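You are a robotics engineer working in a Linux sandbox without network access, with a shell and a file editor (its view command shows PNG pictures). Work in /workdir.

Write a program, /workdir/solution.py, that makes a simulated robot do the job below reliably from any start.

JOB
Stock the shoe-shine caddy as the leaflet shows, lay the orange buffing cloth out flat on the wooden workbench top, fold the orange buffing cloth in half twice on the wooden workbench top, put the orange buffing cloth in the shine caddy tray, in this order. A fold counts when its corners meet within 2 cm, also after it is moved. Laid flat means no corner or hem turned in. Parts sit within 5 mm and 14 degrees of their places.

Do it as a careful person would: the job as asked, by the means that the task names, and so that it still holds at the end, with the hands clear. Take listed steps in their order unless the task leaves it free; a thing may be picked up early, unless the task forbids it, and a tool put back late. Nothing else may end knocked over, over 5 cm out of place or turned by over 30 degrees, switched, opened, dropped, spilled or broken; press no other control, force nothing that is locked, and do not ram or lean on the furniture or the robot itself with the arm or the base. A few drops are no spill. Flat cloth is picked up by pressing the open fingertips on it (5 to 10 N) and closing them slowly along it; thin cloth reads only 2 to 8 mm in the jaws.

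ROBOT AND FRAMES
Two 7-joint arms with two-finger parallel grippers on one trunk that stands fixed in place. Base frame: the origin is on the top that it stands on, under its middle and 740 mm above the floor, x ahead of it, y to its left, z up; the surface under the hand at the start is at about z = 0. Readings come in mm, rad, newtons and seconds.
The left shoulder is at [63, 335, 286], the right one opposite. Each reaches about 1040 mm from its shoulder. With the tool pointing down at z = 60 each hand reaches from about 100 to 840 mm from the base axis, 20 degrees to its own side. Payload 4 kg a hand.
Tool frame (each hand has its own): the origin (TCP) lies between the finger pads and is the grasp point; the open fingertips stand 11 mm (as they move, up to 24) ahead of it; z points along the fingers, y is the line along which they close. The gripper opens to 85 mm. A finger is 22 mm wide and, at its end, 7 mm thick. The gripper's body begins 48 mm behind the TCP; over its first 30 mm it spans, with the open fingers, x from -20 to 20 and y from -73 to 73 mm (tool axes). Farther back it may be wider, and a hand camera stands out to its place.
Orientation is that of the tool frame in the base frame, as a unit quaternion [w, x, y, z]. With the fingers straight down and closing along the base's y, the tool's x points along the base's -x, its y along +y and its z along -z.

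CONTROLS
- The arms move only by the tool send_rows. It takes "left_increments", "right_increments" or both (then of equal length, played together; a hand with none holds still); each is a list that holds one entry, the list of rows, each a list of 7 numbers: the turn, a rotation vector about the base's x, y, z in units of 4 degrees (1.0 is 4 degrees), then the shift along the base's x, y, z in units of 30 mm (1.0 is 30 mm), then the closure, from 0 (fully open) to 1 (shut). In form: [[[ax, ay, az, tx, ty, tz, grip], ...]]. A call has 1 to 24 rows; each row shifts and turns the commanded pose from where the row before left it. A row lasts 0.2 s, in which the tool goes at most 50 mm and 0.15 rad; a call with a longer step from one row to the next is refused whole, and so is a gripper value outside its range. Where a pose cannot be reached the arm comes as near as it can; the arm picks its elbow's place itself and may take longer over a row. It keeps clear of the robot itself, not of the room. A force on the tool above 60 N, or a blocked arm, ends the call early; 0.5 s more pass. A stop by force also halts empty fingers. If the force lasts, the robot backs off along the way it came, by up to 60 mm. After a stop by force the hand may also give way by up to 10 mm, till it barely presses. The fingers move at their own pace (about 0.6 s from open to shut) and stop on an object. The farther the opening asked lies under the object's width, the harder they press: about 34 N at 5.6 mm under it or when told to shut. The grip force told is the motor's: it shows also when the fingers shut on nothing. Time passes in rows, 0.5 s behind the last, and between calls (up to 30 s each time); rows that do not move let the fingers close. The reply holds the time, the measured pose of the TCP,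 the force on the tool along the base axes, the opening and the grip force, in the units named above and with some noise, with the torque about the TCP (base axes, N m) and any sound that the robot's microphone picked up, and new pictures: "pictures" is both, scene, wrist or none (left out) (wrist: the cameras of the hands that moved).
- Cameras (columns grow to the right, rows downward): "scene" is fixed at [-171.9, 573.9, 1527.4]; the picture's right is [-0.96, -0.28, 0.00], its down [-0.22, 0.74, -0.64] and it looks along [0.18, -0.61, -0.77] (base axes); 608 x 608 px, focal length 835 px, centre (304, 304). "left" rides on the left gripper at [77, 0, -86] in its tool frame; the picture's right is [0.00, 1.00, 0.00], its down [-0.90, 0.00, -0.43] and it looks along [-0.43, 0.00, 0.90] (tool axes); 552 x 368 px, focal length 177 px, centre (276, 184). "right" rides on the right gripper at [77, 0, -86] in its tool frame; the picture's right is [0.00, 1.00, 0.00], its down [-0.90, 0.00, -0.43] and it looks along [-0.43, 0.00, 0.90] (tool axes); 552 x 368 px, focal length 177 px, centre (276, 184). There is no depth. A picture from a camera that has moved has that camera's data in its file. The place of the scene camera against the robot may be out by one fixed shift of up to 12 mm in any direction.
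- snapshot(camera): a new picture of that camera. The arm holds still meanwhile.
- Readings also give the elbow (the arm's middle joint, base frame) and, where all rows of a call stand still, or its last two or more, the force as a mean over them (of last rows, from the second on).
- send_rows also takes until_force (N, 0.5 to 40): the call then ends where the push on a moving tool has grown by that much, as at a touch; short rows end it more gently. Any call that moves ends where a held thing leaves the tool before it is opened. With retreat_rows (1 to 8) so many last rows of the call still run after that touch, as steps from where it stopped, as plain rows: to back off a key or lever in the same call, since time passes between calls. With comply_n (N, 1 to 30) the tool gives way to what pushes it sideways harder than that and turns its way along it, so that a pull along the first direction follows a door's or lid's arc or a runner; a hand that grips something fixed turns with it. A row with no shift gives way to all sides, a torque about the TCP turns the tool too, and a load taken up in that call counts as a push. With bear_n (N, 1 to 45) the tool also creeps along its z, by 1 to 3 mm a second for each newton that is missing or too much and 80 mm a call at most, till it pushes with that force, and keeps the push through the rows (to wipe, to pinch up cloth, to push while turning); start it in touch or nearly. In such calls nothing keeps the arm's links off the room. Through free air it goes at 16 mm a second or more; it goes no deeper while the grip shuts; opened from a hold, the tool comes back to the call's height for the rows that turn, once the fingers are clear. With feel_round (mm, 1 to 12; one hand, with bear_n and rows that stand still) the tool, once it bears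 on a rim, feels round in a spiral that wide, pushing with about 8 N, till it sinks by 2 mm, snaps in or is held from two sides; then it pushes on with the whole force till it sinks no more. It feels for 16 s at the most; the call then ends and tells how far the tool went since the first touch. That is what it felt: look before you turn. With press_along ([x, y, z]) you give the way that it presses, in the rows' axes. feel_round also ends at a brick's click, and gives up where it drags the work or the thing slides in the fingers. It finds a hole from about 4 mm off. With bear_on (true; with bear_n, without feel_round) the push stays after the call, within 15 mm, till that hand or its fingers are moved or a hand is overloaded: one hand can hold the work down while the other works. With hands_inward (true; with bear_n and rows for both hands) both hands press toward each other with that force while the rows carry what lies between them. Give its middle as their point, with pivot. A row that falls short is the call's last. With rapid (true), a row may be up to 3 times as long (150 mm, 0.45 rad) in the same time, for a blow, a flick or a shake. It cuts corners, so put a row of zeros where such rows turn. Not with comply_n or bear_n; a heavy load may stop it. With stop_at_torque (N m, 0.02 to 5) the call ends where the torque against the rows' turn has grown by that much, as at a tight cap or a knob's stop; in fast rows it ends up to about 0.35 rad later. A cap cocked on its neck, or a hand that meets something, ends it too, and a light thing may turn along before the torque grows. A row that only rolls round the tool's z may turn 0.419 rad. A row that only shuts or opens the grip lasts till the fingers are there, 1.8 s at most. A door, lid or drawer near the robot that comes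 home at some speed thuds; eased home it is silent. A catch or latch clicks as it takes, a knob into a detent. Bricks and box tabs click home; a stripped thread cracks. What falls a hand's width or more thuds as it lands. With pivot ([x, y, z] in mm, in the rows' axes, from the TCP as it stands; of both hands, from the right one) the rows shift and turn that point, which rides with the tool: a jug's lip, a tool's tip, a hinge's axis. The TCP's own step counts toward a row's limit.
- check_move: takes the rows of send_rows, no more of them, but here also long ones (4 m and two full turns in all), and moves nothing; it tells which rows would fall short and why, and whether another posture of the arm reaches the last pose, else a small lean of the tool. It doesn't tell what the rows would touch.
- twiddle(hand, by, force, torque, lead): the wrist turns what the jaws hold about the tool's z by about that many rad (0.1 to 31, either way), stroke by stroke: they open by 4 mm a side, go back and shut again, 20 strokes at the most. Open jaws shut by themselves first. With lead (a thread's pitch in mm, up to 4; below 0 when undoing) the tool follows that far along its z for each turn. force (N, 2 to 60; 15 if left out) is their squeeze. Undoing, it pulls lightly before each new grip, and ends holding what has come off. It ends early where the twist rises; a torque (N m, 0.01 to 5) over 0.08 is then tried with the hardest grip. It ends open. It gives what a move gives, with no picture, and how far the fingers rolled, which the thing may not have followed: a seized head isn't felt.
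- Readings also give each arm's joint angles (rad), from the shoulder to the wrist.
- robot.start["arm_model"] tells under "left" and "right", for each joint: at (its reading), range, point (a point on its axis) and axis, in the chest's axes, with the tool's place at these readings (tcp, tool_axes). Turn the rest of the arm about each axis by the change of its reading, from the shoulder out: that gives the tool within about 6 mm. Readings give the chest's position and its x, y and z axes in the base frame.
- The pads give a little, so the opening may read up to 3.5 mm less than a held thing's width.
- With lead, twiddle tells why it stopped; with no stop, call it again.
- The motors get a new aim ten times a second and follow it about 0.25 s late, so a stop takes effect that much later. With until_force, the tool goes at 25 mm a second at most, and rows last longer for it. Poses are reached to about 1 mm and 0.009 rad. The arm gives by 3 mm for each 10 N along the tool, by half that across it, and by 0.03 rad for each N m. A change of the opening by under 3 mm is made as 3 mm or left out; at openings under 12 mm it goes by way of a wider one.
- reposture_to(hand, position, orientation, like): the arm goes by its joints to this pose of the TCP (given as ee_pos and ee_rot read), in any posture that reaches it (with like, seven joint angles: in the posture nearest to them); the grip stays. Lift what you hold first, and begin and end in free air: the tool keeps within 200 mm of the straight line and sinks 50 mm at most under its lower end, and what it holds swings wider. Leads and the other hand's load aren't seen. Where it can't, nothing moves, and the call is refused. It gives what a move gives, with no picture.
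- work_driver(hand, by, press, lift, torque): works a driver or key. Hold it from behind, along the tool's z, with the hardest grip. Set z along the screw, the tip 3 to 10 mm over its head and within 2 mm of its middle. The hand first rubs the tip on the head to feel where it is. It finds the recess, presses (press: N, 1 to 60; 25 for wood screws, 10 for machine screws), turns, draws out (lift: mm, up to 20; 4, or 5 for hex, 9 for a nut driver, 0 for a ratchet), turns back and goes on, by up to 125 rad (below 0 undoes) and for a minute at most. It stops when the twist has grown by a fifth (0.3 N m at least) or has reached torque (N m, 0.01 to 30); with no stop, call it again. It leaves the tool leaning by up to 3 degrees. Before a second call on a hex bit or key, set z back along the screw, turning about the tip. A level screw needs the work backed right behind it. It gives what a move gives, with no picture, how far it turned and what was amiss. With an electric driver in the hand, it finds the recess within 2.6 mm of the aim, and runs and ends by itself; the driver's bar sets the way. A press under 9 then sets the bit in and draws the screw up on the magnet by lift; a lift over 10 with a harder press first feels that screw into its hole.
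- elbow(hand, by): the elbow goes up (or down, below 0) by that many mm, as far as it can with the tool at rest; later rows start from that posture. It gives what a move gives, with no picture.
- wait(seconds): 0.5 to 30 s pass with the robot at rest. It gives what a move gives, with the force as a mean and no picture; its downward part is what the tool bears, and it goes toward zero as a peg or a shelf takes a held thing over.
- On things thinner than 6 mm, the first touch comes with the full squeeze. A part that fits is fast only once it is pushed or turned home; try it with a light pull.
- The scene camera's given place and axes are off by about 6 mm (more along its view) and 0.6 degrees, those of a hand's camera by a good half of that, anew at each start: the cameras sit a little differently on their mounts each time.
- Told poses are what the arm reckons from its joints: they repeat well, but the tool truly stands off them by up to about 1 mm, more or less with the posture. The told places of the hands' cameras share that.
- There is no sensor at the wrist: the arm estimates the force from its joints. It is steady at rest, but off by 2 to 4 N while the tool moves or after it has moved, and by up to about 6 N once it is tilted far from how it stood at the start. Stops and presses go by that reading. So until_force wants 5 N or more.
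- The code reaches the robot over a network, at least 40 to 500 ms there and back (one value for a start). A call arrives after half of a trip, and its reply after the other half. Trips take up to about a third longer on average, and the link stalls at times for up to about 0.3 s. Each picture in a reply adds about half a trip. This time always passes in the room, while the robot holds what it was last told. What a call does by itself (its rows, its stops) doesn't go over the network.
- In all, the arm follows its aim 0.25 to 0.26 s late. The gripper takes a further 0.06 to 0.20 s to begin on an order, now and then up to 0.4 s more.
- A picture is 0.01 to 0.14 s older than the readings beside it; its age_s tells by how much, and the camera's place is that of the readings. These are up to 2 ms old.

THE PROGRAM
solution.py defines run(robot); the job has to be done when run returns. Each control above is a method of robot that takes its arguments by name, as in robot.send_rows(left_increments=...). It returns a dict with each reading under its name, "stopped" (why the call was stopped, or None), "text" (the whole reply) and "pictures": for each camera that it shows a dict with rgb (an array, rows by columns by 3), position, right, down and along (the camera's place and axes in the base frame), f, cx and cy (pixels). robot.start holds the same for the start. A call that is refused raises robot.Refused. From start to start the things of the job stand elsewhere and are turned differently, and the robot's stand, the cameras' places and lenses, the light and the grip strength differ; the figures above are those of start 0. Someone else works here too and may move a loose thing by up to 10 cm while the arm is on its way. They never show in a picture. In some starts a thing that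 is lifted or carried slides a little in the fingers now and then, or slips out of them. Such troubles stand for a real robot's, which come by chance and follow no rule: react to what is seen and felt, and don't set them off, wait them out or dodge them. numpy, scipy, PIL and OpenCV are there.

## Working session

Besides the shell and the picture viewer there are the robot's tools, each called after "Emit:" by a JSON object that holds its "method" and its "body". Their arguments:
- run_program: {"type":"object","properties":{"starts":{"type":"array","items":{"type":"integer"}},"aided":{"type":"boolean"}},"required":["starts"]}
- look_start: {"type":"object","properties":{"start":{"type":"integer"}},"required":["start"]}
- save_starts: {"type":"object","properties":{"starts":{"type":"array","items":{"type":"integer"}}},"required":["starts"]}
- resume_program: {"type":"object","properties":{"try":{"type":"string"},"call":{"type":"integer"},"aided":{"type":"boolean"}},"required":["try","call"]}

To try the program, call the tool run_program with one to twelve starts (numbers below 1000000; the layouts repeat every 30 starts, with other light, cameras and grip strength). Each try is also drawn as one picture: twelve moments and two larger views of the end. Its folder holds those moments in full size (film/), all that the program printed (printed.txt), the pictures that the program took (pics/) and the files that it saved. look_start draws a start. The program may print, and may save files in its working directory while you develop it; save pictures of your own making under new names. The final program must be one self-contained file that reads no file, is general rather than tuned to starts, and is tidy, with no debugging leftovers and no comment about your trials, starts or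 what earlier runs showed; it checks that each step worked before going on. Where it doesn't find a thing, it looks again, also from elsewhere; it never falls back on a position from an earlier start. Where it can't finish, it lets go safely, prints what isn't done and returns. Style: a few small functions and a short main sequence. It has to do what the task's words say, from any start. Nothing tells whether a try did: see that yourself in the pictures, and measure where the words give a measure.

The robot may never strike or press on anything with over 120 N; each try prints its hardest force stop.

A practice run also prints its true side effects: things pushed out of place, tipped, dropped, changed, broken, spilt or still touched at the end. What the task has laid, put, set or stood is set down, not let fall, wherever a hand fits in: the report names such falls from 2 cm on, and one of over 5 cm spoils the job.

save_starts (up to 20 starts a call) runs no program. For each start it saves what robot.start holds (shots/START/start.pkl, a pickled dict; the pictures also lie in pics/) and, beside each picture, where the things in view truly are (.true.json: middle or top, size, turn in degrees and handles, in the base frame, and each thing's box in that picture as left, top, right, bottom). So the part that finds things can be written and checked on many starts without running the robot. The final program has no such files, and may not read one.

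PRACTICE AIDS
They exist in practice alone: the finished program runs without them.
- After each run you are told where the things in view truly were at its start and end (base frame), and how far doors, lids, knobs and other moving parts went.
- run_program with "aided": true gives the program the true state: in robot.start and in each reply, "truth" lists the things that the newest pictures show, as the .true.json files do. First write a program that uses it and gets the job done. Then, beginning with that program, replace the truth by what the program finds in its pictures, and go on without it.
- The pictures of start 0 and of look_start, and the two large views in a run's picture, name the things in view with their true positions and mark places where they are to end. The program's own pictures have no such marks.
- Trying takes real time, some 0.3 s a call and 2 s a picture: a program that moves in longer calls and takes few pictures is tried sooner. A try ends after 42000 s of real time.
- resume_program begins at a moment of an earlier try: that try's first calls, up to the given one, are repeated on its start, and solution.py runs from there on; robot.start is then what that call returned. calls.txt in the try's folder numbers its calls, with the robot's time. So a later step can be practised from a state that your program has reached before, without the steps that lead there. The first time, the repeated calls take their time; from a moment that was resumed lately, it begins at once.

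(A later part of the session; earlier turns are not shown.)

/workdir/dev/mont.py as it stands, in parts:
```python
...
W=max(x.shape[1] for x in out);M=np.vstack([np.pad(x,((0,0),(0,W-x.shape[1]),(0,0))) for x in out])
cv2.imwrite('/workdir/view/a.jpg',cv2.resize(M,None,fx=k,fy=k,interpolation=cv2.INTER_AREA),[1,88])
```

```bash
cd /workdir; for s in 0 3 5 14; do echo == $s; cut -c1-150 runs/039_start$s/log.txt; done
```

```text
== 0
lanes 52 [(87, 131, -1, 135), (82, 329, -1, 45), (82, 329, -199, 315), (82, 280, 11, 60), (81, 385, -186, 345)] 24
1 flat t69 share 0.21 | open 0.22 top 74 [89, 149, 82, 116] 
  carry  t97 l lane [230, -240] 270 m 231 w 0 gaps [2.4] 
2 flat t134 share 0.40 | open 0.41 top 33 [166, 219, 199, 236] 
  ! 153.5 left hand would fall short: row 3 (row 3: the arm would meet the other arm; short by 45.0 mm and 0.0 rad; another posture of the arm reaches
  ! 174.3 left hand would fall short: row 3 (row 3: the arm would meet the other arm; short by 10.0 mm and 0.0 rad; no clear posture reaches the last 
  ! 174.3 right hand would fall short: row 8, 9 (row 8: joint 4 at its end (1 is at the shoulder); short by 135.0 mm and 0.698 rad; another posture of
  ! 195.2 left hand would fall short: row 3, 5, 6, 8, 9 (row 3: the arm would meet the other arm; short by 10.0 mm and 0.0 rad; another posture of the
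  ! 216.1 left hand would fall short: row 3 (row 3: the arm would meet the other arm; short by 32.0 mm and 0.0 rad; another posture of the arm reaches
  ! 239.8 left hand would fall short: row 3 (row 3: the arm would meet the other arm; short by 7.0 mm and 0.017 rad; another posture of the arm reache
  ! 239.8 right hand would fall short: row 9 (row 9: joint 4 at its end (1 is at the shoulder); short by 16.0 mm and 0.0 rad; no clear posture reaches
  carry  t274 l lane [230, -240] 270 m 277 w 0 gaps [1.2] 
  ! 282.5 stopped in row 11 (left hand): the held thing left the tool; the commanded pose is now the measured one
3 flat t298 share 0.19 | open 0.2 top 69 [102, 88, 106, 124] 
  carry  t320 l lane [230, -240] 270 m 308 w 0 gaps [2.4] 
4 flat t360 share 0.33 | open 0.33 top 52 [80, 114, 99, 252] 
  carry  t392 lr lane [391, -190] 330 m 560 w 4.3 gaps [2.0, 3.2] 
5 flat t436 share 0.49 | open 0.5 top 58 [34, 248, 250, 299] 
  carry  t475 rl lane [101, -229] 225 m 584 w 4.0 gaps [4.1, 2.4] 
6 flat t526 share 0.54 | open 0.55 top 45 [34, 280, 229, 277] 
  carry  t560 lr lane [391, -190] 330 m 540 w 3.8 gaps [4.8, 3.2] 
7 flat t601 share 0.65 | open 0.66 top 33 [41, 270, 235, 308] 
  carry  t638 rl lane [101, -229] 225 m 546 w 3.5 gaps [4.1, 2.4] 
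8 flat t676 share 0.52 | open 0.54 top 35 [98, 283, 226, 270] 
  carry  t723 lr lane [391, -190] 330 m 463 w 3.0 gaps [2.4, 3.6] 
9 flat t760 share 0.79 | open 0.8 top 22 [197, 269, 236, 274] 
  carry hem t786 lr lane [391, -190] 330 m 50 w 0 gaps [8.3, 2.7] 
10 flat t826 share 0.80 sides [248, 297, 263, 304] blunt 41 rag 30 | open 0.82 top 23 [199, 268, 239, 268] [9, 10, 4, 1]
  carry  t860 lr lane [329, -1] 45 m 559 w 3.8 gaps [4.4, 6.8] 
  ! 869.0 stopped in row 4 (right hand): the held thing left the tool; the commanded pose is now the measured one
11 flat t902 share 0.33 | open 0.35 top 44 [58, 296, 266, 111] 
  carry  t940 lr lane [391, -190] 330 m 475 w 3.1 gaps [3.2, 2.4] 
12 flat t986 share 0.75 | open 0.75 top 31 [137, 275, 281, 287] 
  carry  t1018 rl lane [101, -229] 225 m 510 w 3.3 gaps [2.7, 2.4] 
13 flat t1064 share 0.58 | open 0.58 top 29 [112, 264, 271, 267] 
  carry  t1098 lr lane [391, -190] 330 m 526 w 3.8 gaps [2.0, 3.2] 
14 flat t1140 share 0.73 | open 0.73 top 35 [123, 281, 288, 241] 
  carry  t1166 l lane [230, -240] 270 m 137 w 0 gaps [7.1] 
15 flat t1204 share 0.23 | open 0.24 top 51 [98, 88, 99, 57] 
  carry  t1224 l lane [230, -240] 270 m 331 w 0 gaps [0.0] 
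16 flat t1238 share 0.25 | open 0.26 top 52 [111, 108, 100, 58] 
  carry  t1264 l lane [230, -240] 270 m 330 w 0 gaps [2.4] 
ation=np.roll(Rotation.from_matrix(rot).as_quat(), 1).tolist()))
                                      ^^^^^^^^^^^^^^^^^^^^^^^^^^^^^^^^^^^^^^^^^^^^^^^^^^^^^^^^^^^^^^^^^^^^^
  File "solution.py", line 1502, in call
    if s.t > LIMIT[0]: LIMIT[0] = 1e9; raise Unfinished('dev time limit')
                                       ^^^^^^^^^^^^^^^^^^^^^^^^^^^^^^^^^^
<run_path>.Unfinished: dev time limit

== 3
lanes 51 [(61, 270, 21, 60), (59, 365, -4, 15), (59, 329, 19, 45), (58, 329, -179, 315), (58, 210, 240, 90)] 24
1 flat t66 share 0.22 | open 0.22 top 59 [74, 169, 69, 109] 
  carry  t85 l lane [210, -240] 270 m 244 w 0 gaps [6.7] 
2 flat t120 share 0.31 | open 0.33 top 33 [135, 279, 76, 201] 
  carry  t158 lr lane [329, 19] 45 m 523 w 3.8 gaps [2.3, 4.0] 
3 flat t202 share 0.48 | open 0.49 top 24 [263, 302, 105, 229] 
  carry  t242 rl lane [184, 135] 105 m 573 w 4.2 gaps [2.3, 3.1] 
  ! 262.8 right hand short: row 21 (row 21: the arm would meet the robot's body; short by 9.0 mm and 0.017 rad)
4 flat t282 share 0.44 | open 0.45 top 33 [185, 216, 144, 272] 
  carry  t320 lr lane [329, 19] 45 m 477 w 3.3 gaps [5.7, 2.3] 
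5 flat t358 share 0.44 | open 0.46 top 28 [227, 296, 229, 233] 
  carry  t388 l lane [210, -240] 270 m 137 w 0 gaps [1.7] 
6 flat t425 share 0.38 | open 0.39 top 31 [251, 60, 171, 253] 
  carry  t457 lr lane [329, 19] 45 m 620 w 4.6 gaps [2.7, 2.7] 
7 flat t497 share 0.50 | open 0.51 top 31 [226, 237, 272, 280] 
  carry  t532 lr lane [329, 19] 45 m 441 w 2.9 gaps [2.1, 2.7] 
8 flat t573 share 0.65 | open 0.66 top 33 [144, 286, 221, 294] 
  carry  t604 rl lane [110, -261] 240 m 591 w 4.5 gaps [2.3, 2.3] 
9 flat t636 share 0.92 sides [282, 282, 320, 286] blunt 10 rag 10 | open 0.92 top 23 [285, 279, 280, 312] [1, 8, 5, 14]
  carry hem t663 lr lane [329, 19] 45 m 42 w 0 gaps [1.7, 2.3] 
10 flat t700 share 0.95 sides [294, 312, 284, 301] blunt 9 rag 11 | open 0.96 top 17 [268, 310, 288, 311] [1, 5, 6, 15]
11 flat t736 share 0.97 sides [293, 309, 283, 313] blunt 7 rag 5 | open 0.98 top 13 [279, 309, 289, 313] [2, 5, 5, 9]
12 flat t766 share 0.98 sides [290, 311, 292, 314] blunt 6 rag 4 | open 1.0 top 11 [292, 308, 289, 314] [3, 6, 6, 9]
fold1 bias 4 line 315.0
  carry  t790 rl lane [117, -90] 195 m 38 w 0 gaps [2.3, 2.3] 
    hang [[-6, -149, -143], [-1, 143, -144], [17, 144, -139], [17, -140, -142]] gaps [2.3, 2.3] 294
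13 f1 t816 share 0.50 sides [295, 156, 295, 160] blunt 7 rag 4 | open 0.51 top 17 [[-147, -140, 5], [-141, 150, 7], [-128, 155, 1], [-141, -135, 2]] s
  carry  t854 r lane [318, 11] 30 m 148 w 0 gaps [4.0] 
    hang [[7, -63, -116], [-43, -33, -115], [-21, -50, -123], [-11, -41, -117]] gaps [4.0] 59
    laid [[-105, -71, -6], [-113, -70, 5], [-121, -70, -4], [-113, -61, -4]] gaps [4.4] 17
14 f2 t875 share 0.26 sides [153, 149, 163, 157] blunt 17 rag 12 | open 0.27 top 26 [[-105, -71, 1], [-113, -69, 10], [-121, -69, 1], [-113, -61, 2]] 
  carry hem t906 r lane [181, -579] 270 m 14 w 0 gaps [9.2] 
    hang [[40, -55, -127], [-3, -65, -101], [-131, 43, -180], [-61, 91, -187]] gaps [2.3] 204
15 f3 t929 share 0.42 sides [198, 198, 198, 198] blunt 0 rag 0 | open 0.31 top 63 [[-66, -54, 19], [-55, -24, 27], [-170, 66, 2], [-164, 125, 3]] spre
== 5
lanes 59 [(58, 131, -179, 225), (58, 270, 11, 60), (56, 365, -4, 15), (55, 319, -179, 315), (54, 329, 19, 45)] 24
1 flat t76 share 0.20 | open 0.22 top 76 [84, 148, 58, 128] 
  carry  t102 l lane [220, -240] 270 m 275 w 0 gaps [5.0] 
2 flat t144 share 0.33 | open 0.34 top 53 [195, 142, 173, 213] 
  ! 166.3 left hand would fall short: row 3 (row 3: the arm would meet the other arm; short by 49.0 mm and 0.0 rad; another posture of the arm reaches
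  ! 166.3 right hand would fall short: row 3 (row 3: the arm would meet the other arm; short by 24.0 mm and 0.017 rad; another posture of the arm reac
  carry  t207 lr lane [329, 19] 45 m 543 w 4.2 gaps [2.3, 2.3] 
3 flat t249 share 0.39 | open 0.42 top 31 [256, 310, 267, 296] 
  carry  t298 rl lane [110, -261] 240 m 430 w 3.0 gaps [2.3, 2.3] 
4 flat t340 share 0.41 | open 0.44 top 35 [253, 193, 262, 289] 
  ! 361.0 left hand would fall short: row 3 (row 3: the arm would meet the other arm; short by 8.0 mm and 0.0 rad; another posture of the arm reaches 
  ! 387.5 left hand would fall short: row 3 (row 3: the arm would meet the other arm; short by 10.0 mm and 0.0 rad; another posture of the arm reaches
  ! 410.6 left hand would fall short: row 3 (row 3: the arm would meet the other arm; short by 35.0 mm and 0.0 rad; another posture of the arm reaches
  ! 433.8 left hand would fall short: row 3 (row 3: the arm would meet the other arm; short by 10.0 mm and 0.0 rad; another posture of the arm reaches
  ! 457.0 right hand would fall short: row 8, 9 (row 8: joint 4 at its end (1 is at the shoulder); short by 136.0 mm and 0.471 rad; another posture of
  carry  t485 l lane [220, -240] 270 m 276 w 0 gaps [2.3] 
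5 flat t524 share 0.46 | open 0.46 top 39 [199, 205, 186, 193] 
  carry  t567 lr lane [329, 19] 45 m 394 w 2.7 gaps [2.3, 2.3] 
6 flat t613 share 0.46 | open 0.47 top 34 [278, 299, 239, 270] 
  carry  t656 rl lane [110, -261] 240 m 436 w 3.2 gaps [3.6, 2.3] 
7 flat t706 share 0.45 | open 0.46 top 37 [284, 292, 225, 255] 
  carry  t739 l lane [220, -240] 270 m 137 w 0 gaps [2.6] 
8 flat t781 share 0.29 | open 0.31 top 58 [163, 183, 206, 167] 
  carry  t816 lr lane [329, 19] 45 m 428 w 2.8 gaps [4.3, 2.6] 
9 flat t851 share 0.82 sides [287, 303, 265, 268] blunt 33 rag 26 | open 0.83 top 22 [292, 252, 198, 272] [2, 1, 1, 1]
  carry  t896 lr lane [329, 19] 45 m 436 w 3.2 gaps [3.6, 1.7] 
10 flat t939 share 0.80 sides [277, 281, 267, 286] blunt 27 rag 24 | open 0.81 top 35 [285, 241, 194, 297] [1, 1, 10, 1]
  carry hem t964 lr lane [329, 19] 45 m 39 w 0 gaps [2.3, 2.0] 
11 flat t1002 share 0.93 sides [273, 308, 298, 301] blunt 16 rag 12 | open 0.94 top 23 [287, 299, 248, 303] [1, 2, 1, 3]
  ! 1040.4 stopped in row 2 (right hand): the held thing left the tool; the commanded pose is now the measured one
  carry  t1040 lr lane [329, 19] 45 m 481 w 3.8 gaps [8.2, 0.0] 
12 flat t1059 share 0.92 sides [286, 298, 278, 310] blunt 17 rag 13 | open 0.93 top 20 [268, 309, 262, 303] [7, 2, 1, 4]
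  carry hem t1081 lr lane [329, 19] 45 m 40 w 0 gaps [2.3, 2.3] 
13 flat t1120 share 0.94 sides [296, 284, 311, 292] blunt 18 rag 13 | open 0.94 top 23 [287, 298, 243, 306] [1, 1, 1, 2]
  ! 1157.2 stopped in row 2 (left hand): the held thing left the tool; the commanded pose is now the measured one
  carry  t1157 rl lane [174, 165] 105 m 468 w 4.0 gaps [2.0, 0.0] 
14 flat t1172 share 0.91 sides [292, 300, 312, 267] blunt 25 rag 18 | open 0.92 top 26 [263, 285, 249, 308] [2, 1, 1, 2]
  carry  t1208 lr lane [329, 19] 45 m 584 w 4.4 gaps [4.0, 2.0] 
15 flat t1251 share 0.93 sides [307, 286, 301, 283] blunt 20 rag 16 | open 0.92 top 32 [283, 308, 259, 288] [1, 1, 1, 5]
  carry  t1288 rl lane [110, -261] 240 m 495 w 4.0 gaps [2.3, 5.9] 
* (opening - hand.opening) for hand in hands}, **options)
  File "solution.py", line 316, in send
    reply = hands[0].robot.send_rows(**rows_for(part, opening), **options)
  File "solution.py", line 1502, in call
    if s.t > LIMIT[0]: LIMIT[0] = 1e9; raise Unfinished('dev time limit')
                                       ^^^^^^^^^^^^^^^^^^^^^^^^^^^^^^^^^^
<run_path>.Unfinished: dev time limit

== 14
lanes 61 [(76, 319, 9, 45), (68, 280, 21, 60), (65, 121, 9, 135), (64, 210, -250, 270), (64, 319, -189, 315)] 24
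1 flat t78 share 0.22 | open 0.23 top 72 [87, 202, 52, 121] 
  carry  t99 l lane [230, -240] 270 m 258 w 0 gaps [2.7] 
2 flat t136 share 0.48 | open 0.48 top 33 [137, 235, 184, 172] 
  carry  t171 lr lane [319, 9] 45 m 460 w 3.2 gaps [2.3, 3.0] 
3 flat t219 share 0.40 | open 0.42 top 43 [287, 262, 200, 291] 
  carry  t254 lr lane [319, 9] 45 m 491 w 3.3 gaps [2.3, 1.9] 
  ! 265.6 the right upper arm leant on something, up to 4 N
  ! 267.5 the right upper arm leant on something, up to 4 N
  ! 269.6 the right upper arm leant on something, up to 4 N
4 flat t296 share 0.76 | open 0.77 top 32 [254, 190, 290, 284] 
  carry hem t322 rl lane [174, 165] 105 m 44 w 0 gaps [2.3, 2.3] 
5 flat t365 share 0.93 sides [292, 320, 281, 288] blunt 9 rag 8 | open 0.94 top 19 [278, 304, 288, 276] [7, 19, 8, 2]
6 flat t417 share 0.95 sides [295, 318, 282, 293] blunt 8 rag 5 | open 0.95 top 19 [277, 304, 291, 285] [10, 19, 8, 1]
7 flat t469 share 0.95 sides [295, 317, 283, 294] blunt 8 rag 5 | open 0.96 top 19 [278, 304, 291, 284] [11, 19, 8, 1]
  carry hem t497 rl lane [164, -265] 255 m 20 w 0 gaps [1.9, 1.5] 
8 flat t540 share 0.98 sides [293, 313, 295, 308] blunt 17 rag 12 | open 0.98 top 18 [289, 308, 286, 296] [18, 16, 8, 1]
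  carry hem t569 lr lane [319, 9] 45 m 99 w 0 gaps [1.5, 1.5] 
9 flat t608 share 0.96 sides [308, 297, 313, 279] blunt 18 rag 13 | open 0.96 top 16 [250, 304, 286, 295] [16, 1, 10, 1]
  ! 650.3 stopped in row 2 (right hand): the held thing left the tool; the commanded pose is now the measured one
  carry  t650 lr lane [319, 9] 45 m 442 w 3.1 gaps [6.5, 0.0] 
10 flat t676 share 0.92 sides [308, 279, 299, 284] blunt 14 rag 10 | open 0.92 top 16 [257, 292, 266, 304] [16, 1, 16, 1]
  carry hem t707 rl lane [164, -265] 255 m 119 w 0 gaps [1.9, 1.9] 
11 flat t748 share 0.96 sides [304, 294, 313, 283] blunt 18 rag 13 | open 0.96 top 26 [280, 313, 275, 296] [26, 1, 12, 1]
  carry  t778 lr lane [319, 9] 45 m 538 w 4.3 gaps [1.5, 2.7] 
12 flat t823 share 0.92 sides [317, 281, 310, 269] blunt 14 rag 10 | open 0.93 top 18 [253, 295, 265, 310] [10, 1, 18, 1]
  carry  t857 lr lane [319, 9] 45 m 428 w 3.0 gaps [2.7, 1.9] 
13 flat t906 share 0.89 sides [293, 275, 278, 314] blunt 16 rag 12 | open 0.9 top 21 [287, 292, 251, 236] [7, 6, 21, 1]
  carry  t946 rl lane [164, -265] 255 m 528 w 4.0 gaps [8.0, 0.0] 
14 flat t968 share 0.89 sides [280, 274, 290, 316] blunt 19 rag 14 | open 0.9 top 20 [279, 303, 256, 239] [12, 2, 19, 1]
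  carry hem t993 rl lane [164, -265] 255 m 82 w 0 gaps [2.3, 2.3] 
15 flat t1039 share 0.91 sides [272, 287, 295, 318] blunt 27 rag 19 | open 0.92 top 28 [282, 300, 254, 257] [1, 1, 16, 1]
  carry  t1070 lr lane [319, 9] 45 m 488 w 3.4 gaps [2.7, 1.9] 
16 flat t1117 share 0.90 sides [289, 277, 295, 300] blunt 11 rag 7 | open 0.91 top 19 [290, 293, 251, 259] [2, 1, 19, 1]
  carry hem t1147 rl lane [164, -265] 255 m 157 w 0 gaps [2.3, 2.3] 
17 flat t1192 share 0.95 sides [285, 307, 296, 310] blunt 24 rag 16 | open 0.96 top 17 [276, 289, 258, 282] [4, 1, 17, 1]
  carry  t1234 lr lane [319, 9] 45 m 448 w 2.9 gaps [8.0, 3.0] 
18 flat t1280 share 0.86 sides [269, 284, 306, 284] blunt 25 rag 27 | open 0.87 top 33 [272, 303, 226, 279] [6, 1, 15, 1]
* (opening - hand.opening) for hand in hands}, **options)
  File "solution.py", line 316, in send
    reply = hands[0].robot.send_rows(**rows_for(part, opening), **options)
  File "solution.py", line 1502, in call
    if s.t > LIMIT[0]: LIMIT[0] = 1e9; raise Unfinished('dev time limit')
                                       ^^^^^^^^^^^^^^^^^^^^^^^^^^^^^^^^^^
<run_path>.Unfinished: dev time limit
```

```bash
cd /workdir; cat > dev/grid.py <<'PY'
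import sys,glob,cv2,numpy as np
# grid.py RUN scale cols starts...
run,k,cols=sys.argv[1],float(sys.argv[2]),int(sys.argv[3]); rows=[]
for s in sys.argv[4:]:
    ims=[cv2.imread(f) for f in sorted(glob.glob(f'runs/{run}_start{s}/top_*.png'))]
    if not ims: continue
    cv2.putText(ims[0],s,(4,26),0,1,(0,255,0),2)
    for i in range(0,len(ims),cols):
        part=ims[i:i+cols]; part+= [0*ims[0]]*(cols-len(part)); rows.append(np.hstack([np.pad(p,((0,2),(0,2),(0,0))) for p in part]))
cv2.imwrite('view/a.jpg',cv2.resize(np.vstack(rows),None,fx=k,fy=k,interpolation=cv2.INTER_AREA),[1,88])
PY
python3 dev/grid.py 039 0.8 9 0 5 14
```

```text
(no output)
```

View /workdir/view/a.jpg

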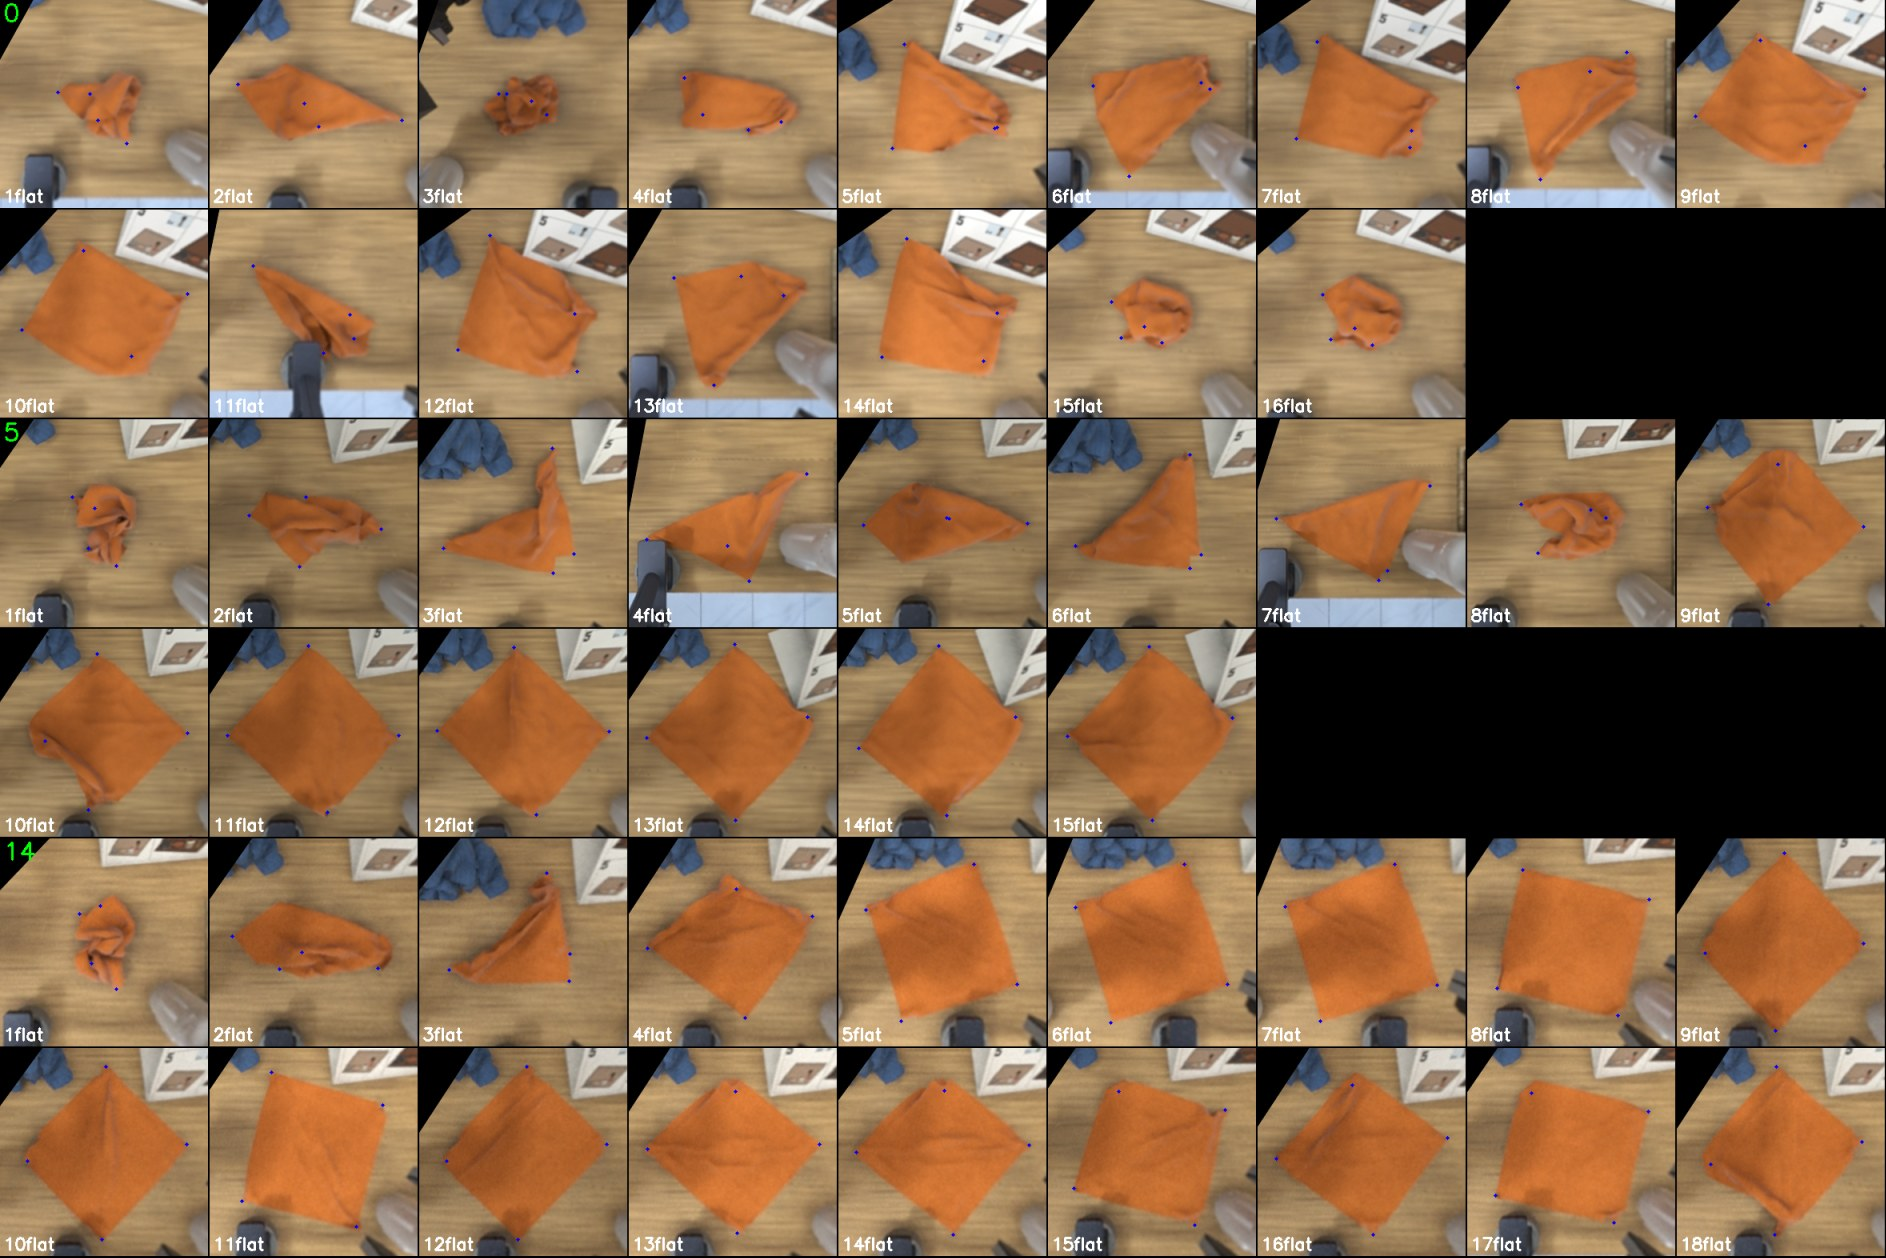

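```bash
cd /workdir; for s in 1 8 16 18 19 20 23 26; do echo == $s; grep -E "flat|carry|left the|leant" runs/039_start$s/log.txt | sed -e 's/ flat t/ t/; s/share //; s/sides.*blunt/bl/; s/| open [0-9.]*//; s/lane //; s/ m [0-9-]* / /; s/stopped in row/row/; s/: the held.*/ LOST/; s/, /,/g; s/carry//; s/gaps //' | awk '{ if ($0 ~ /^[0-9]/) printf "\n%s", $0; else printf " |%s", $0 }' | tr -s ' ' | cut -c1-170; echo; done
```

```text
== 1

1 t67 0.22 top 70 [92,154,104,103] | t86 l [230,-240] 270 w 0 [9.2] 
2 t122 0.52 top 40 [85,240,125,293] | t150 rl [101,-229] 225 w 4.7 [2.3,2.3] 
3 t198 0.83 bl 42 rag 30 top 25 [107,279,291,294] [1,1,1,1] | t228 lr [329,9] 45 w 4.2 [2.9,2.3] 
4 t261 0.93 bl 11 rag 9 top 27 [292,307,275,287] [1,1,6,15] | t290 rl [101,-229] 225 w 4.6 [2.3,2.3] 
5 t327 0.84 bl 5 rag 4 top 17 [286,249,297,241] [1,1,1,2] | hem t351 lr [329,9] 45 w 0 [3.6,3.6] 
6 t382 0.80 top 17 [296,211,269,189] | hem t406 lr [329,9] 45 w 0 [2.0,4.3] 
7 t445 0.79 top 21 [295,205,284,197] | hem t465 lr [329,9] 45 w 0 [2.0,5.6] 
8 t496 0.80 top 16 [295,204,272,207] | hem t520 lr [329,9] 45 w 0 [2.0,3.2] 
9 t558 0.82 bl 11 rag 8 top 23 [297,244,234,213] [1,1,1,4] | hem t580 rl [101,-229] 225 w 0 [2.0,0.0] 
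10 t593 0.83 bl 17 rag 11 top 21 [272,249,237,214] [8,1,1,3] | t630 lr [329,9] 45 w 3.4 [7.2,3.6] | ! 638.4 row 5 (left hand) LOST
11 t672 0.37 top 31 [189,154,190,169] | t703 lr [329,9] 45 w 2.5 [4.0,2.9] 
12 t747 0.38 top 31 [287,218,235,252] | t778 l [230,-240] 270 w 0 [2.3] 
13 t813 0.17 top 50 [61,73,87,85] | t835 l [230,-240] 270 w 0 [5.2] 
14 t870 0.30 top 43 [239,160,139,244] | t906 lr [329,9] 45 w 3.5 [5.9,2.3] 
15 t950 0.70 top 34 [208,253,257,227] | t988 rl [101,-229] 225 w 4.2 [2.0,4.0] 
16 t1031 0.77 top 21 [282,234,262,220] | hem t1050 lr [256,-135] 285 w 0 [2.3,2.0] 
17 t1091 0.87 bl 12 rag 8 top 16 [288,249,263,253] [1,2,1,1]
18 t1119 0.87 bl 10 rag 7 top 17 [291,251,263,253] [1,2,1,1]
19 t1147 0.88 bl 10 rag 7 top 17 [293,253,263,253] [2,1,1,1] | hem t1171 rl [256,-135] 285 w 0 [2.0,2.3] 
20 t1206 0.86 bl 12 rag 8 top 18 [285,248,263,273] [1,1,1,1]
21 t1234 0.87 bl 10 rag 7 top 18 [289,252,263,275] [1,2,1,1]
22 t1272 0.87 bl 10 rag 7 top 13 [284,261,262,275] [1,2,1,1] | hem t1300 lr [256,-135] 285 w 0 [2.3,2.9] 

== 8

1 t78 0.19 top 65 [88,162,63,128] | t105 l [200,-240] 270 w 0 [6.8] 
2 t145 0.30 top 52 [152,84,70,93] | t179 rl [154,255] 105 w 4.4 [2.7,2.7] 
3 t230 0.48 top 50 [276,78,187,290] | t267 rl [154,255] 105 w 3.5 [2.0,2.7] 
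4 t322 0.59 top 34 [206,296,176,282] | t354 rl [236,-65] 285 w 3.7 [2.0,7.5] 
5 t395 0.45 top 38 [187,284,246,288] | t432 rl [154,255] 105 w 2.7 [4.1,1.7] 
6 t478 0.70 top 15 [208,215,245,285] | t513 rl [154,255] 105 w 3.5 [2.7,3.1] 
7 t557 0.41 top 35 [232,240,251,268] | t590 rl [154,255] 105 w 2.5 [4.1,2.7] 
8 t636 0.24 top 42 [232,111,115,266] | t658 r [200,180] 90 w 0 [3.1] 
9 t696 0.33 top 42 [227,185,207,260] | t739 rl [154,255] 105 w 3.8 [7.5,6.8] 
10 t790 0.60 top 38 [272,216,227,251] | t823 rl [154,255] 105 w 2.8 [2.7,8.5] 
11 t871 0.54 top 36 [96,273,252,224] | t918 rl [154,255] 105 w 3.4 [2.4,6.5] 
12 t963 0.32 top 38 [250,188,232,185] | t984 r [200,180] 90 w 0 [2.7] 
13 t1022 0.23 top 41 [129,141,223,175] | t1046 l [200,-240] 270 w 0 [3.7] 
14 t1084 0.36 top 35 [212,155,227,197] | t1119 rl [154,255] 105 w 2.6 [2.4,8.8] 
15 t1158 0.62 top 30 [214,287,150,215] | t1188 rl [154,255] 105 w 3.7 [2.0,2.4] 
16 t1235 0.64 top 32 [201,284,173,249] | t1279 rl [236,-65] 285 w 3.3 [2.4,4.1] 

== 16

1 t65 0.23 top 58 [70,170,57,125] | t88 l [230,-240] 270 w 0 [2.3] 
2 t125 0.44 top 31 [116,269,204,131] | t154 lr [319,9] 45 w 3.5 [2.9,3.2] 
3 t196 0.47 top 30 [240,299,193,293] | t230 lr [319,9] 45 w 3.2 [4.0,2.3] 
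4 t270 0.73 top 39 [241,224,294,223] | t303 lr [319,9] 45 w 2.8 [3.2,2.3] 
5 t343 0.44 top 32 [244,192,291,303] | t368 lr [319,9] 45 w 3.5 [2.9,1.6] 
6 t414 0.66 top 28 [182,225,256,292] | t444 l [230,-240] 270 w 0 [2.0] 
7 t479 0.23 top 46 [150,72,92,51] | t499 l [230,-240] 270 w 0 [2.3] 
8 t536 0.35 top 34 [263,144,100,299] | t570 lr [319,9] 45 w 2.5 [6.4,2.3] 
9 t613 0.41 top 33 [207,209,277,283] | t642 lr [319,9] 45 w 3.5 [2.3,2.3] | ! 650.4 the right upper arm leant on something,up to 5 N | ! 651.8 the right upper arm leant o
10 t681 0.62 top 30 [244,162,276,223] | t714 lr [319,9] 45 w 3.0 [2.3,2.9] 
11 t755 0.35 top 29 [257,270,243,210] | t789 lr [319,9] 45 w 2.7 [2.3,2.3] 
12 t831 0.46 top 37 [171,217,127,190] | t860 l [230,-240] 270 w 0 [2.0] 
13 t896 0.26 top 54 [115,11,63,63] | t922 l [230,-240] 270 w 0 [4.0] 
14 t957 0.27 top 43 [224,16,211,45] | t985 l [230,110] 90 w 0 [4.0] 
15 t1020 0.38 top 46 [210,46,214,87] | t1046 rl [120,-261] 240 w 4.7 [2.3,2.0] 
16 t1086 0.50 top 32 [265,255,266,306] | t1120 lr [319,9] 45 w 3.7 [2.9,3.2] 
17 t1159 0.82 bl 13 rag 13 top 26 [254,219,281,307] [6,9,1,16] | t1192 rl [120,-261] 240 w 4.5 [2.9,1.2] 
18 t1230 0.85 bl 31 rag 24 top 27 [254,257,261,299] [5,9,10,9] | hem t1252 lr [319,9] 45 w 0 [2.0,1.6] 
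19 t1295 0.92 bl 8 rag 7 top 18 [289,308,272,307] [2,1,6,11]

== 18

1 t70 0.19 top 73 [91,128,86,117] | t91 l [230,-240] 270 w 0 [10.9] 
2 t128 0.40 top 52 [139,199,203,253] | t178 lr [329,19] 45 w 4.1 [2.3,3.3] 
3 t221 0.24 top 48 [69,162,224,268] | t243 l [230,-240] 270 w 0 [2.3] 
4 t281 0.17 top 76 [98,227,212,82] | t307 l [230,-240] 270 w 0 [2.6] 
5 t347 0.45 top 39 [182,188,192,195] | t399 lr [329,19] 45 w 3.7 [2.3,3.6] 
6 t442 0.33 top 48 [172,111,241,143] | t477 lr [329,19] 45 w 4.0 [11.2,2.6] 
7 t516 0.37 top 34 [109,211,229,208] | t542 l [230,-240] 270 w 0 [10.9] 
8 t579 0.25 top 48 [123,183,187,125] | t598 l [230,-240] 270 w 0 [2.3] 
9 t638 0.35 top 50 [234,163,216,158] | t754 lr [329,19] 45 w 3.1 [3.6,2.3] 
10 t797 0.39 top 42 [61,169,233,217] | t830 lr [329,19] 45 w 3.6 [9.2,2.3] 
11 t868 0.56 top 38 [163,280,238,187] | t925 lr [329,19] 45 w 4.1 [2.3,3.3] 
12 t965 0.59 top 29 [51,274,199,239] | ! 996.8 row 2 (left hand) LOST | t997 rl [120,-261] 240 w 4.0 [3.3,0.0] 
13 t1013 0.55 top 29 [48,261,188,230] | t1039 l [230,-240] 270 w 0 [2.0] 
14 t1076 0.24 top 39 [58,98,82,26] | t1100 l [230,-240] 270 w 0 [5.0] 
15 t1139 0.35 top 34 [176,157,152,181] | t1179 lr [329,19] 45 w 2.7 [2.6,2.3] 
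16 t1218 0.83 bl 27 rag 24 top 35 [157,258,283,260] [1,12,3,1] | t1265 lr [329,19] 45 w 4.1 [2.0,0.0] 
17 t1278 0.87 bl 37 rag 30 top 23 [149,274,281,274] [1,1,5,1]

== 19

1 t61 0.20 top 81 [79,167,99,138] | t82 l [220,-240] 270 w 0 [3.6] 
2 t119 0.37 top 39 [151,233,114,234] | t154 rl [144,-245] 255 w 4.6 [2.8,6.8] 
3 t194 0.32 top 36 [42,220,139,280] | t222 rl [144,-245] 255 w 3.4 [4.4,2.4] 
4 t263 0.36 top 33 [142,283,254,285] | t291 l [220,-240] 270 w 0 [6.0] 
5 t330 0.21 top 49 [121,32,102,165] | t354 l [220,-240] 270 w 0 [4.0] 
6 t389 0.38 top 39 [231,163,126,274] | ! 416.9 row 2 (left hand) LOST | t417 rl [144,275] 105 w 3.1 [2.4,0.0] 
7 t427 0.35 top 36 [234,165,142,269] | t458 rl [144,275] 105 w 3.3 [3.2,3.6] 
8 t497 0.87 bl 38 rag 27 top 23 [218,277,264,283] [10,1,3,1] | hem t532 lr [315,176] 15 w 0 [2.4,2.4] 
9 t580 0.90 bl 18 rag 12 top 20 [273,305,265,230] [1,1,4,1] | t612 rl [144,275] 105 w 2.4 [2.8,2.0] 
10 t665 0.72 top 33 [285,163,273,241] | t694 rl [144,275] 105 w 4.4 [2.0,2.4] | ! 695.1 row 4 (right hand) LOST
11 t712 0.44 top 37 [260,204,281,51] | t732 r [220,160] 90 w 0 [2.4] 
12 t763 0.21 top 48 [157,78,26,88] | t781 r [220,160] 90 w 0 [2.4] 
13 t816 0.32 top 46 [277,112,214,215] | t864 rl [144,-245] 255 w 3.6 [10.0,2.8] 
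14 t901 0.87 bl 6 rag 4 top 21 [288,255,273,246] [4,10,21,3] | hem t933 lr [335,106] 15 w 0 [2.0,2.0] 
15 t978 0.82 bl 9 rag 7 top 23 [253,227,274,259] [3,1,21,14] | hem t1002 rl [164,215] 105 w 0 [2.4,0.0] 
16 t1017 0.80 top 37 [260,235,272,235] | t1054 rl [144,275] 105 w 4.6 [8.0,3.2] 
17 t1096 0.73 top 20 [272,203,284,252] | t1128 rl [144,275] 105 w 3.8 [2.4,2.0] 
18 t1173 0.72 top 28 [243,218,293,247] | t1195 l [220,-240] 270 w 0 [2.0] 
19 t1228 0.19 top 45 [115,72,25,83] | t1251 l [220,-240] 270 w 0 [5.6] 
20 t1288 0.34 top 33 [248,90,110,232] 

== 20

1 t66 0.24 top 59 [90,170,74,123] | t85 l [240,-170] 270 w 0 [3.6] 
2 t123 0.41 top 38 [94,220,78,242] | t158 lr [319,19] 45 w 3.5 [2.4,4.0] 
3 t200 0.52 top 29 [264,292,122,271] | t240 lr [319,19] 45 w 4.2 [2.4,3.2] 
4 t283 0.38 top 32 [235,227,183,283] | t310 lr [319,19] 45 w 3.5 [2.0,3.2] 
5 t347 0.24 top 43 [133,279,55,215] | t372 l [190,-240] 270 w 0 [3.2] 
6 t408 0.20 top 58 [108,18,77,144] | t434 l [190,-240] 270 w 0 [4.4] 
7 t473 0.27 top 41 [119,243,110,239] | t493 l [190,-240] 270 w 0 [2.4] 
8 t528 0.29 top 41 [155,221,269,111] | t554 l [190,-240] 270 w 0 [2.4] 
9 t588 0.39 top 36 [145,217,170,228] | t680 lr [319,19] 45 w 2.9 [2.8,3.2] 
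10 t724 0.44 top 34 [206,274,242,310] | t758 lr [319,19] 45 w 3.4 [1.6,3.2] 
11 t798 0.75 top 24 [174,294,201,306] | t830 lr [319,19] 45 w 3.5 [2.8,2.0] 
12 t869 0.73 top 28 [255,249,245,315] | t904 lr [319,19] 45 w 4.6 [2.4,2.4] 
13 t944 0.66 top 26 [177,310,146,301] | t969 l [190,-240] 270 w 0 [2.0] 
14 t1009 0.24 top 52 [47,119,18,125] | t1030 l [190,-240] 270 w 0 [3.6] 
15 t1066 0.37 top 56 [87,244,112,291] | t1101 lr [319,19] 45 w 3.9 [2.8,2.8] 
16 t1136 0.49 top 29 [263,268,106,283] | t1165 lr [319,19] 45 w 3.6 [3.2,2.0] 
17 t1210 0.54 top 38 [208,271,129,240] | t1236 lr [319,19] 45 w 3.6 [4.4,2.4] 
18 t1280 0.35 top 41 [198,225,217,285] 

== 23

1 t63 0.21 top 74 [77,156,56,116] | t87 l [220,-240] 270 w 0 [3.1] 
2 t124 0.36 top 39 [153,277,64,219] | t157 lr [329,9] 45 w 4.2 [2.4,3.1] 
3 t198 0.48 top 39 [247,285,57,208] | t234 lr [329,9] 45 w 3.8 [2.4,3.1] 
4 t277 0.29 top 37 [151,217,80,244] | t306 lr [329,9] 45 w 3.8 [2.4,4.9] 
5 t349 0.24 top 41 [68,248,70,158] | t376 l [220,-240] 270 w 0 [3.8] 
6 t410 0.27 top 44 [91,113,131,173] | t428 l [220,-240] 270 w 0 [2.8] 
7 t467 0.33 top 35 [161,246,211,197] | t503 lr [329,9] 45 w 3.6 [2.8,2.1] 
8 t545 0.50 top 37 [253,266,258,208] | t581 rl [101,-219] 225 w 2.2 [2.4,2.8] 
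9 t614 0.80 top 27 [233,279,241,276] | t642 lr [329,9] 45 w 3.6 [2.1,2.4] 
10 t683 0.85 bl 17 rag 12 top 19 [258,302,243,269] [1,1,1,1] | t709 lr [329,9] 45 w 2.7 [2.8,2.1] 
11 t751 0.79 top 34 [267,205,241,287] | t783 rl [184,135] 105 w 3.1 [2.1,2.4] 
12 t825 0.85 bl 10 rag 11 top 25 [282,305,200,300] [6,1,1,1] | hem t848 rl [101,-219] 225 w 0 [2.4,1.0] 
13 t879 0.95 bl 22 rag 16 top 16 [287,292,259,285] [5,1,1,1] | t917 lr [329,9] 45 w 3.5 [2.1,8.4] 
14 t956 0.85 bl 13 rag 16 top 22 [289,295,217,303] [5,1,1,1] | t979 lr [329,9] 45 w 3.8 [2.4,2.1] 
15 t1022 0.36 top 42 [254,158,119,290] | t1052 lr [329,9] 45 w 2.6 [6.3,3.1] 
16 t1089 0.67 top 36 [247,108,219,276] | t1119 l [220,-240] 270 w 0 [2.1] 
17 t1159 0.25 top 47 [78,64,110,112] | t1180 l [220,-240] 270 w 0 [2.1] 
18 t1221 0.47 top 33 [177,196,115,136] | t1257 lr [329,9] 45 w 3.3 [2.1,2.1] 

== 26

1 t66 0.23 top 65 [81,168,70,117] | t94 l [200,-240] 270 w 0 [6.8] 
2 t133 0.43 top 31 [65,233,127,293] | t184 rl [144,275] 105 w 3.6 [2.5,2.5] 
3 t233 0.68 top 30 [288,299,90,297] | t257 rl [144,275] 105 w 3.9 [2.1,2.5] 
4 t296 0.72 top 31 [268,222,295,228] | t341 rl [144,275] 105 w 2.8 [2.1,4.0] 
5 t391 0.38 top 35 [255,220,278,200] | t428 l [200,-240] 270 w 0 [2.9] 
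6 t463 0.31 top 55 [184,250,227,148] | t522 rl [164,225] 105 w 4.7 [2.5,2.1] 
7 t570 0.82 bl 11 rag 11 top 24 [288,261,249,312] [1,10,2,1] | t658 rl [164,225] 105 w 4.2 [2.9,2.1] 
8 t695 0.67 top 30 [261,262,233,241] | t728 rl [144,275] 105 w 4.3 [9.1,2.5] 
9 t765 0.71 top 32 [292,208,258,251] | t787 r [200,180] 90 w 0 [2.1] 
10 t819 0.26 top 42 [56,55,167,110] | t842 l [200,-240] 270 w 0 [3.2] 
11 t875 0.32 top 45 [268,41,216,110] | t904 rl [144,275] 105 w 3.9 [2.9,2.9] 
12 t959 0.50 top 35 [286,287,256,222] | t978 rl [144,275] 105 w 3.8 [2.1,2.5] 
13 t1008 0.12 top 32 [275,191,275,196] | t1045 r [200,-190] 270 w 0 [2.5] 
14 t1073 0.38 top 41 [186,171,247,110] | t1100 rl [144,275] 105 w 4.5 [2.5,2.9] 
15 t1152 0.35 top 43 [266,230,272,287] | t1181 rl [144,275] 105 w 3.0 [1.5,2.9] 
16 t1222 0.74 top 20 [204,301,194,287] | t1253 rl [144,275] 105 w 3.1 [0.0,3.2] 
17 t1270 0.72 top 24 [176,309,198,284] 
```

```bash
cd /workdir; python3 dev/grid.py 039 0.8 9 16 18 23
```

```text
(no output)
```

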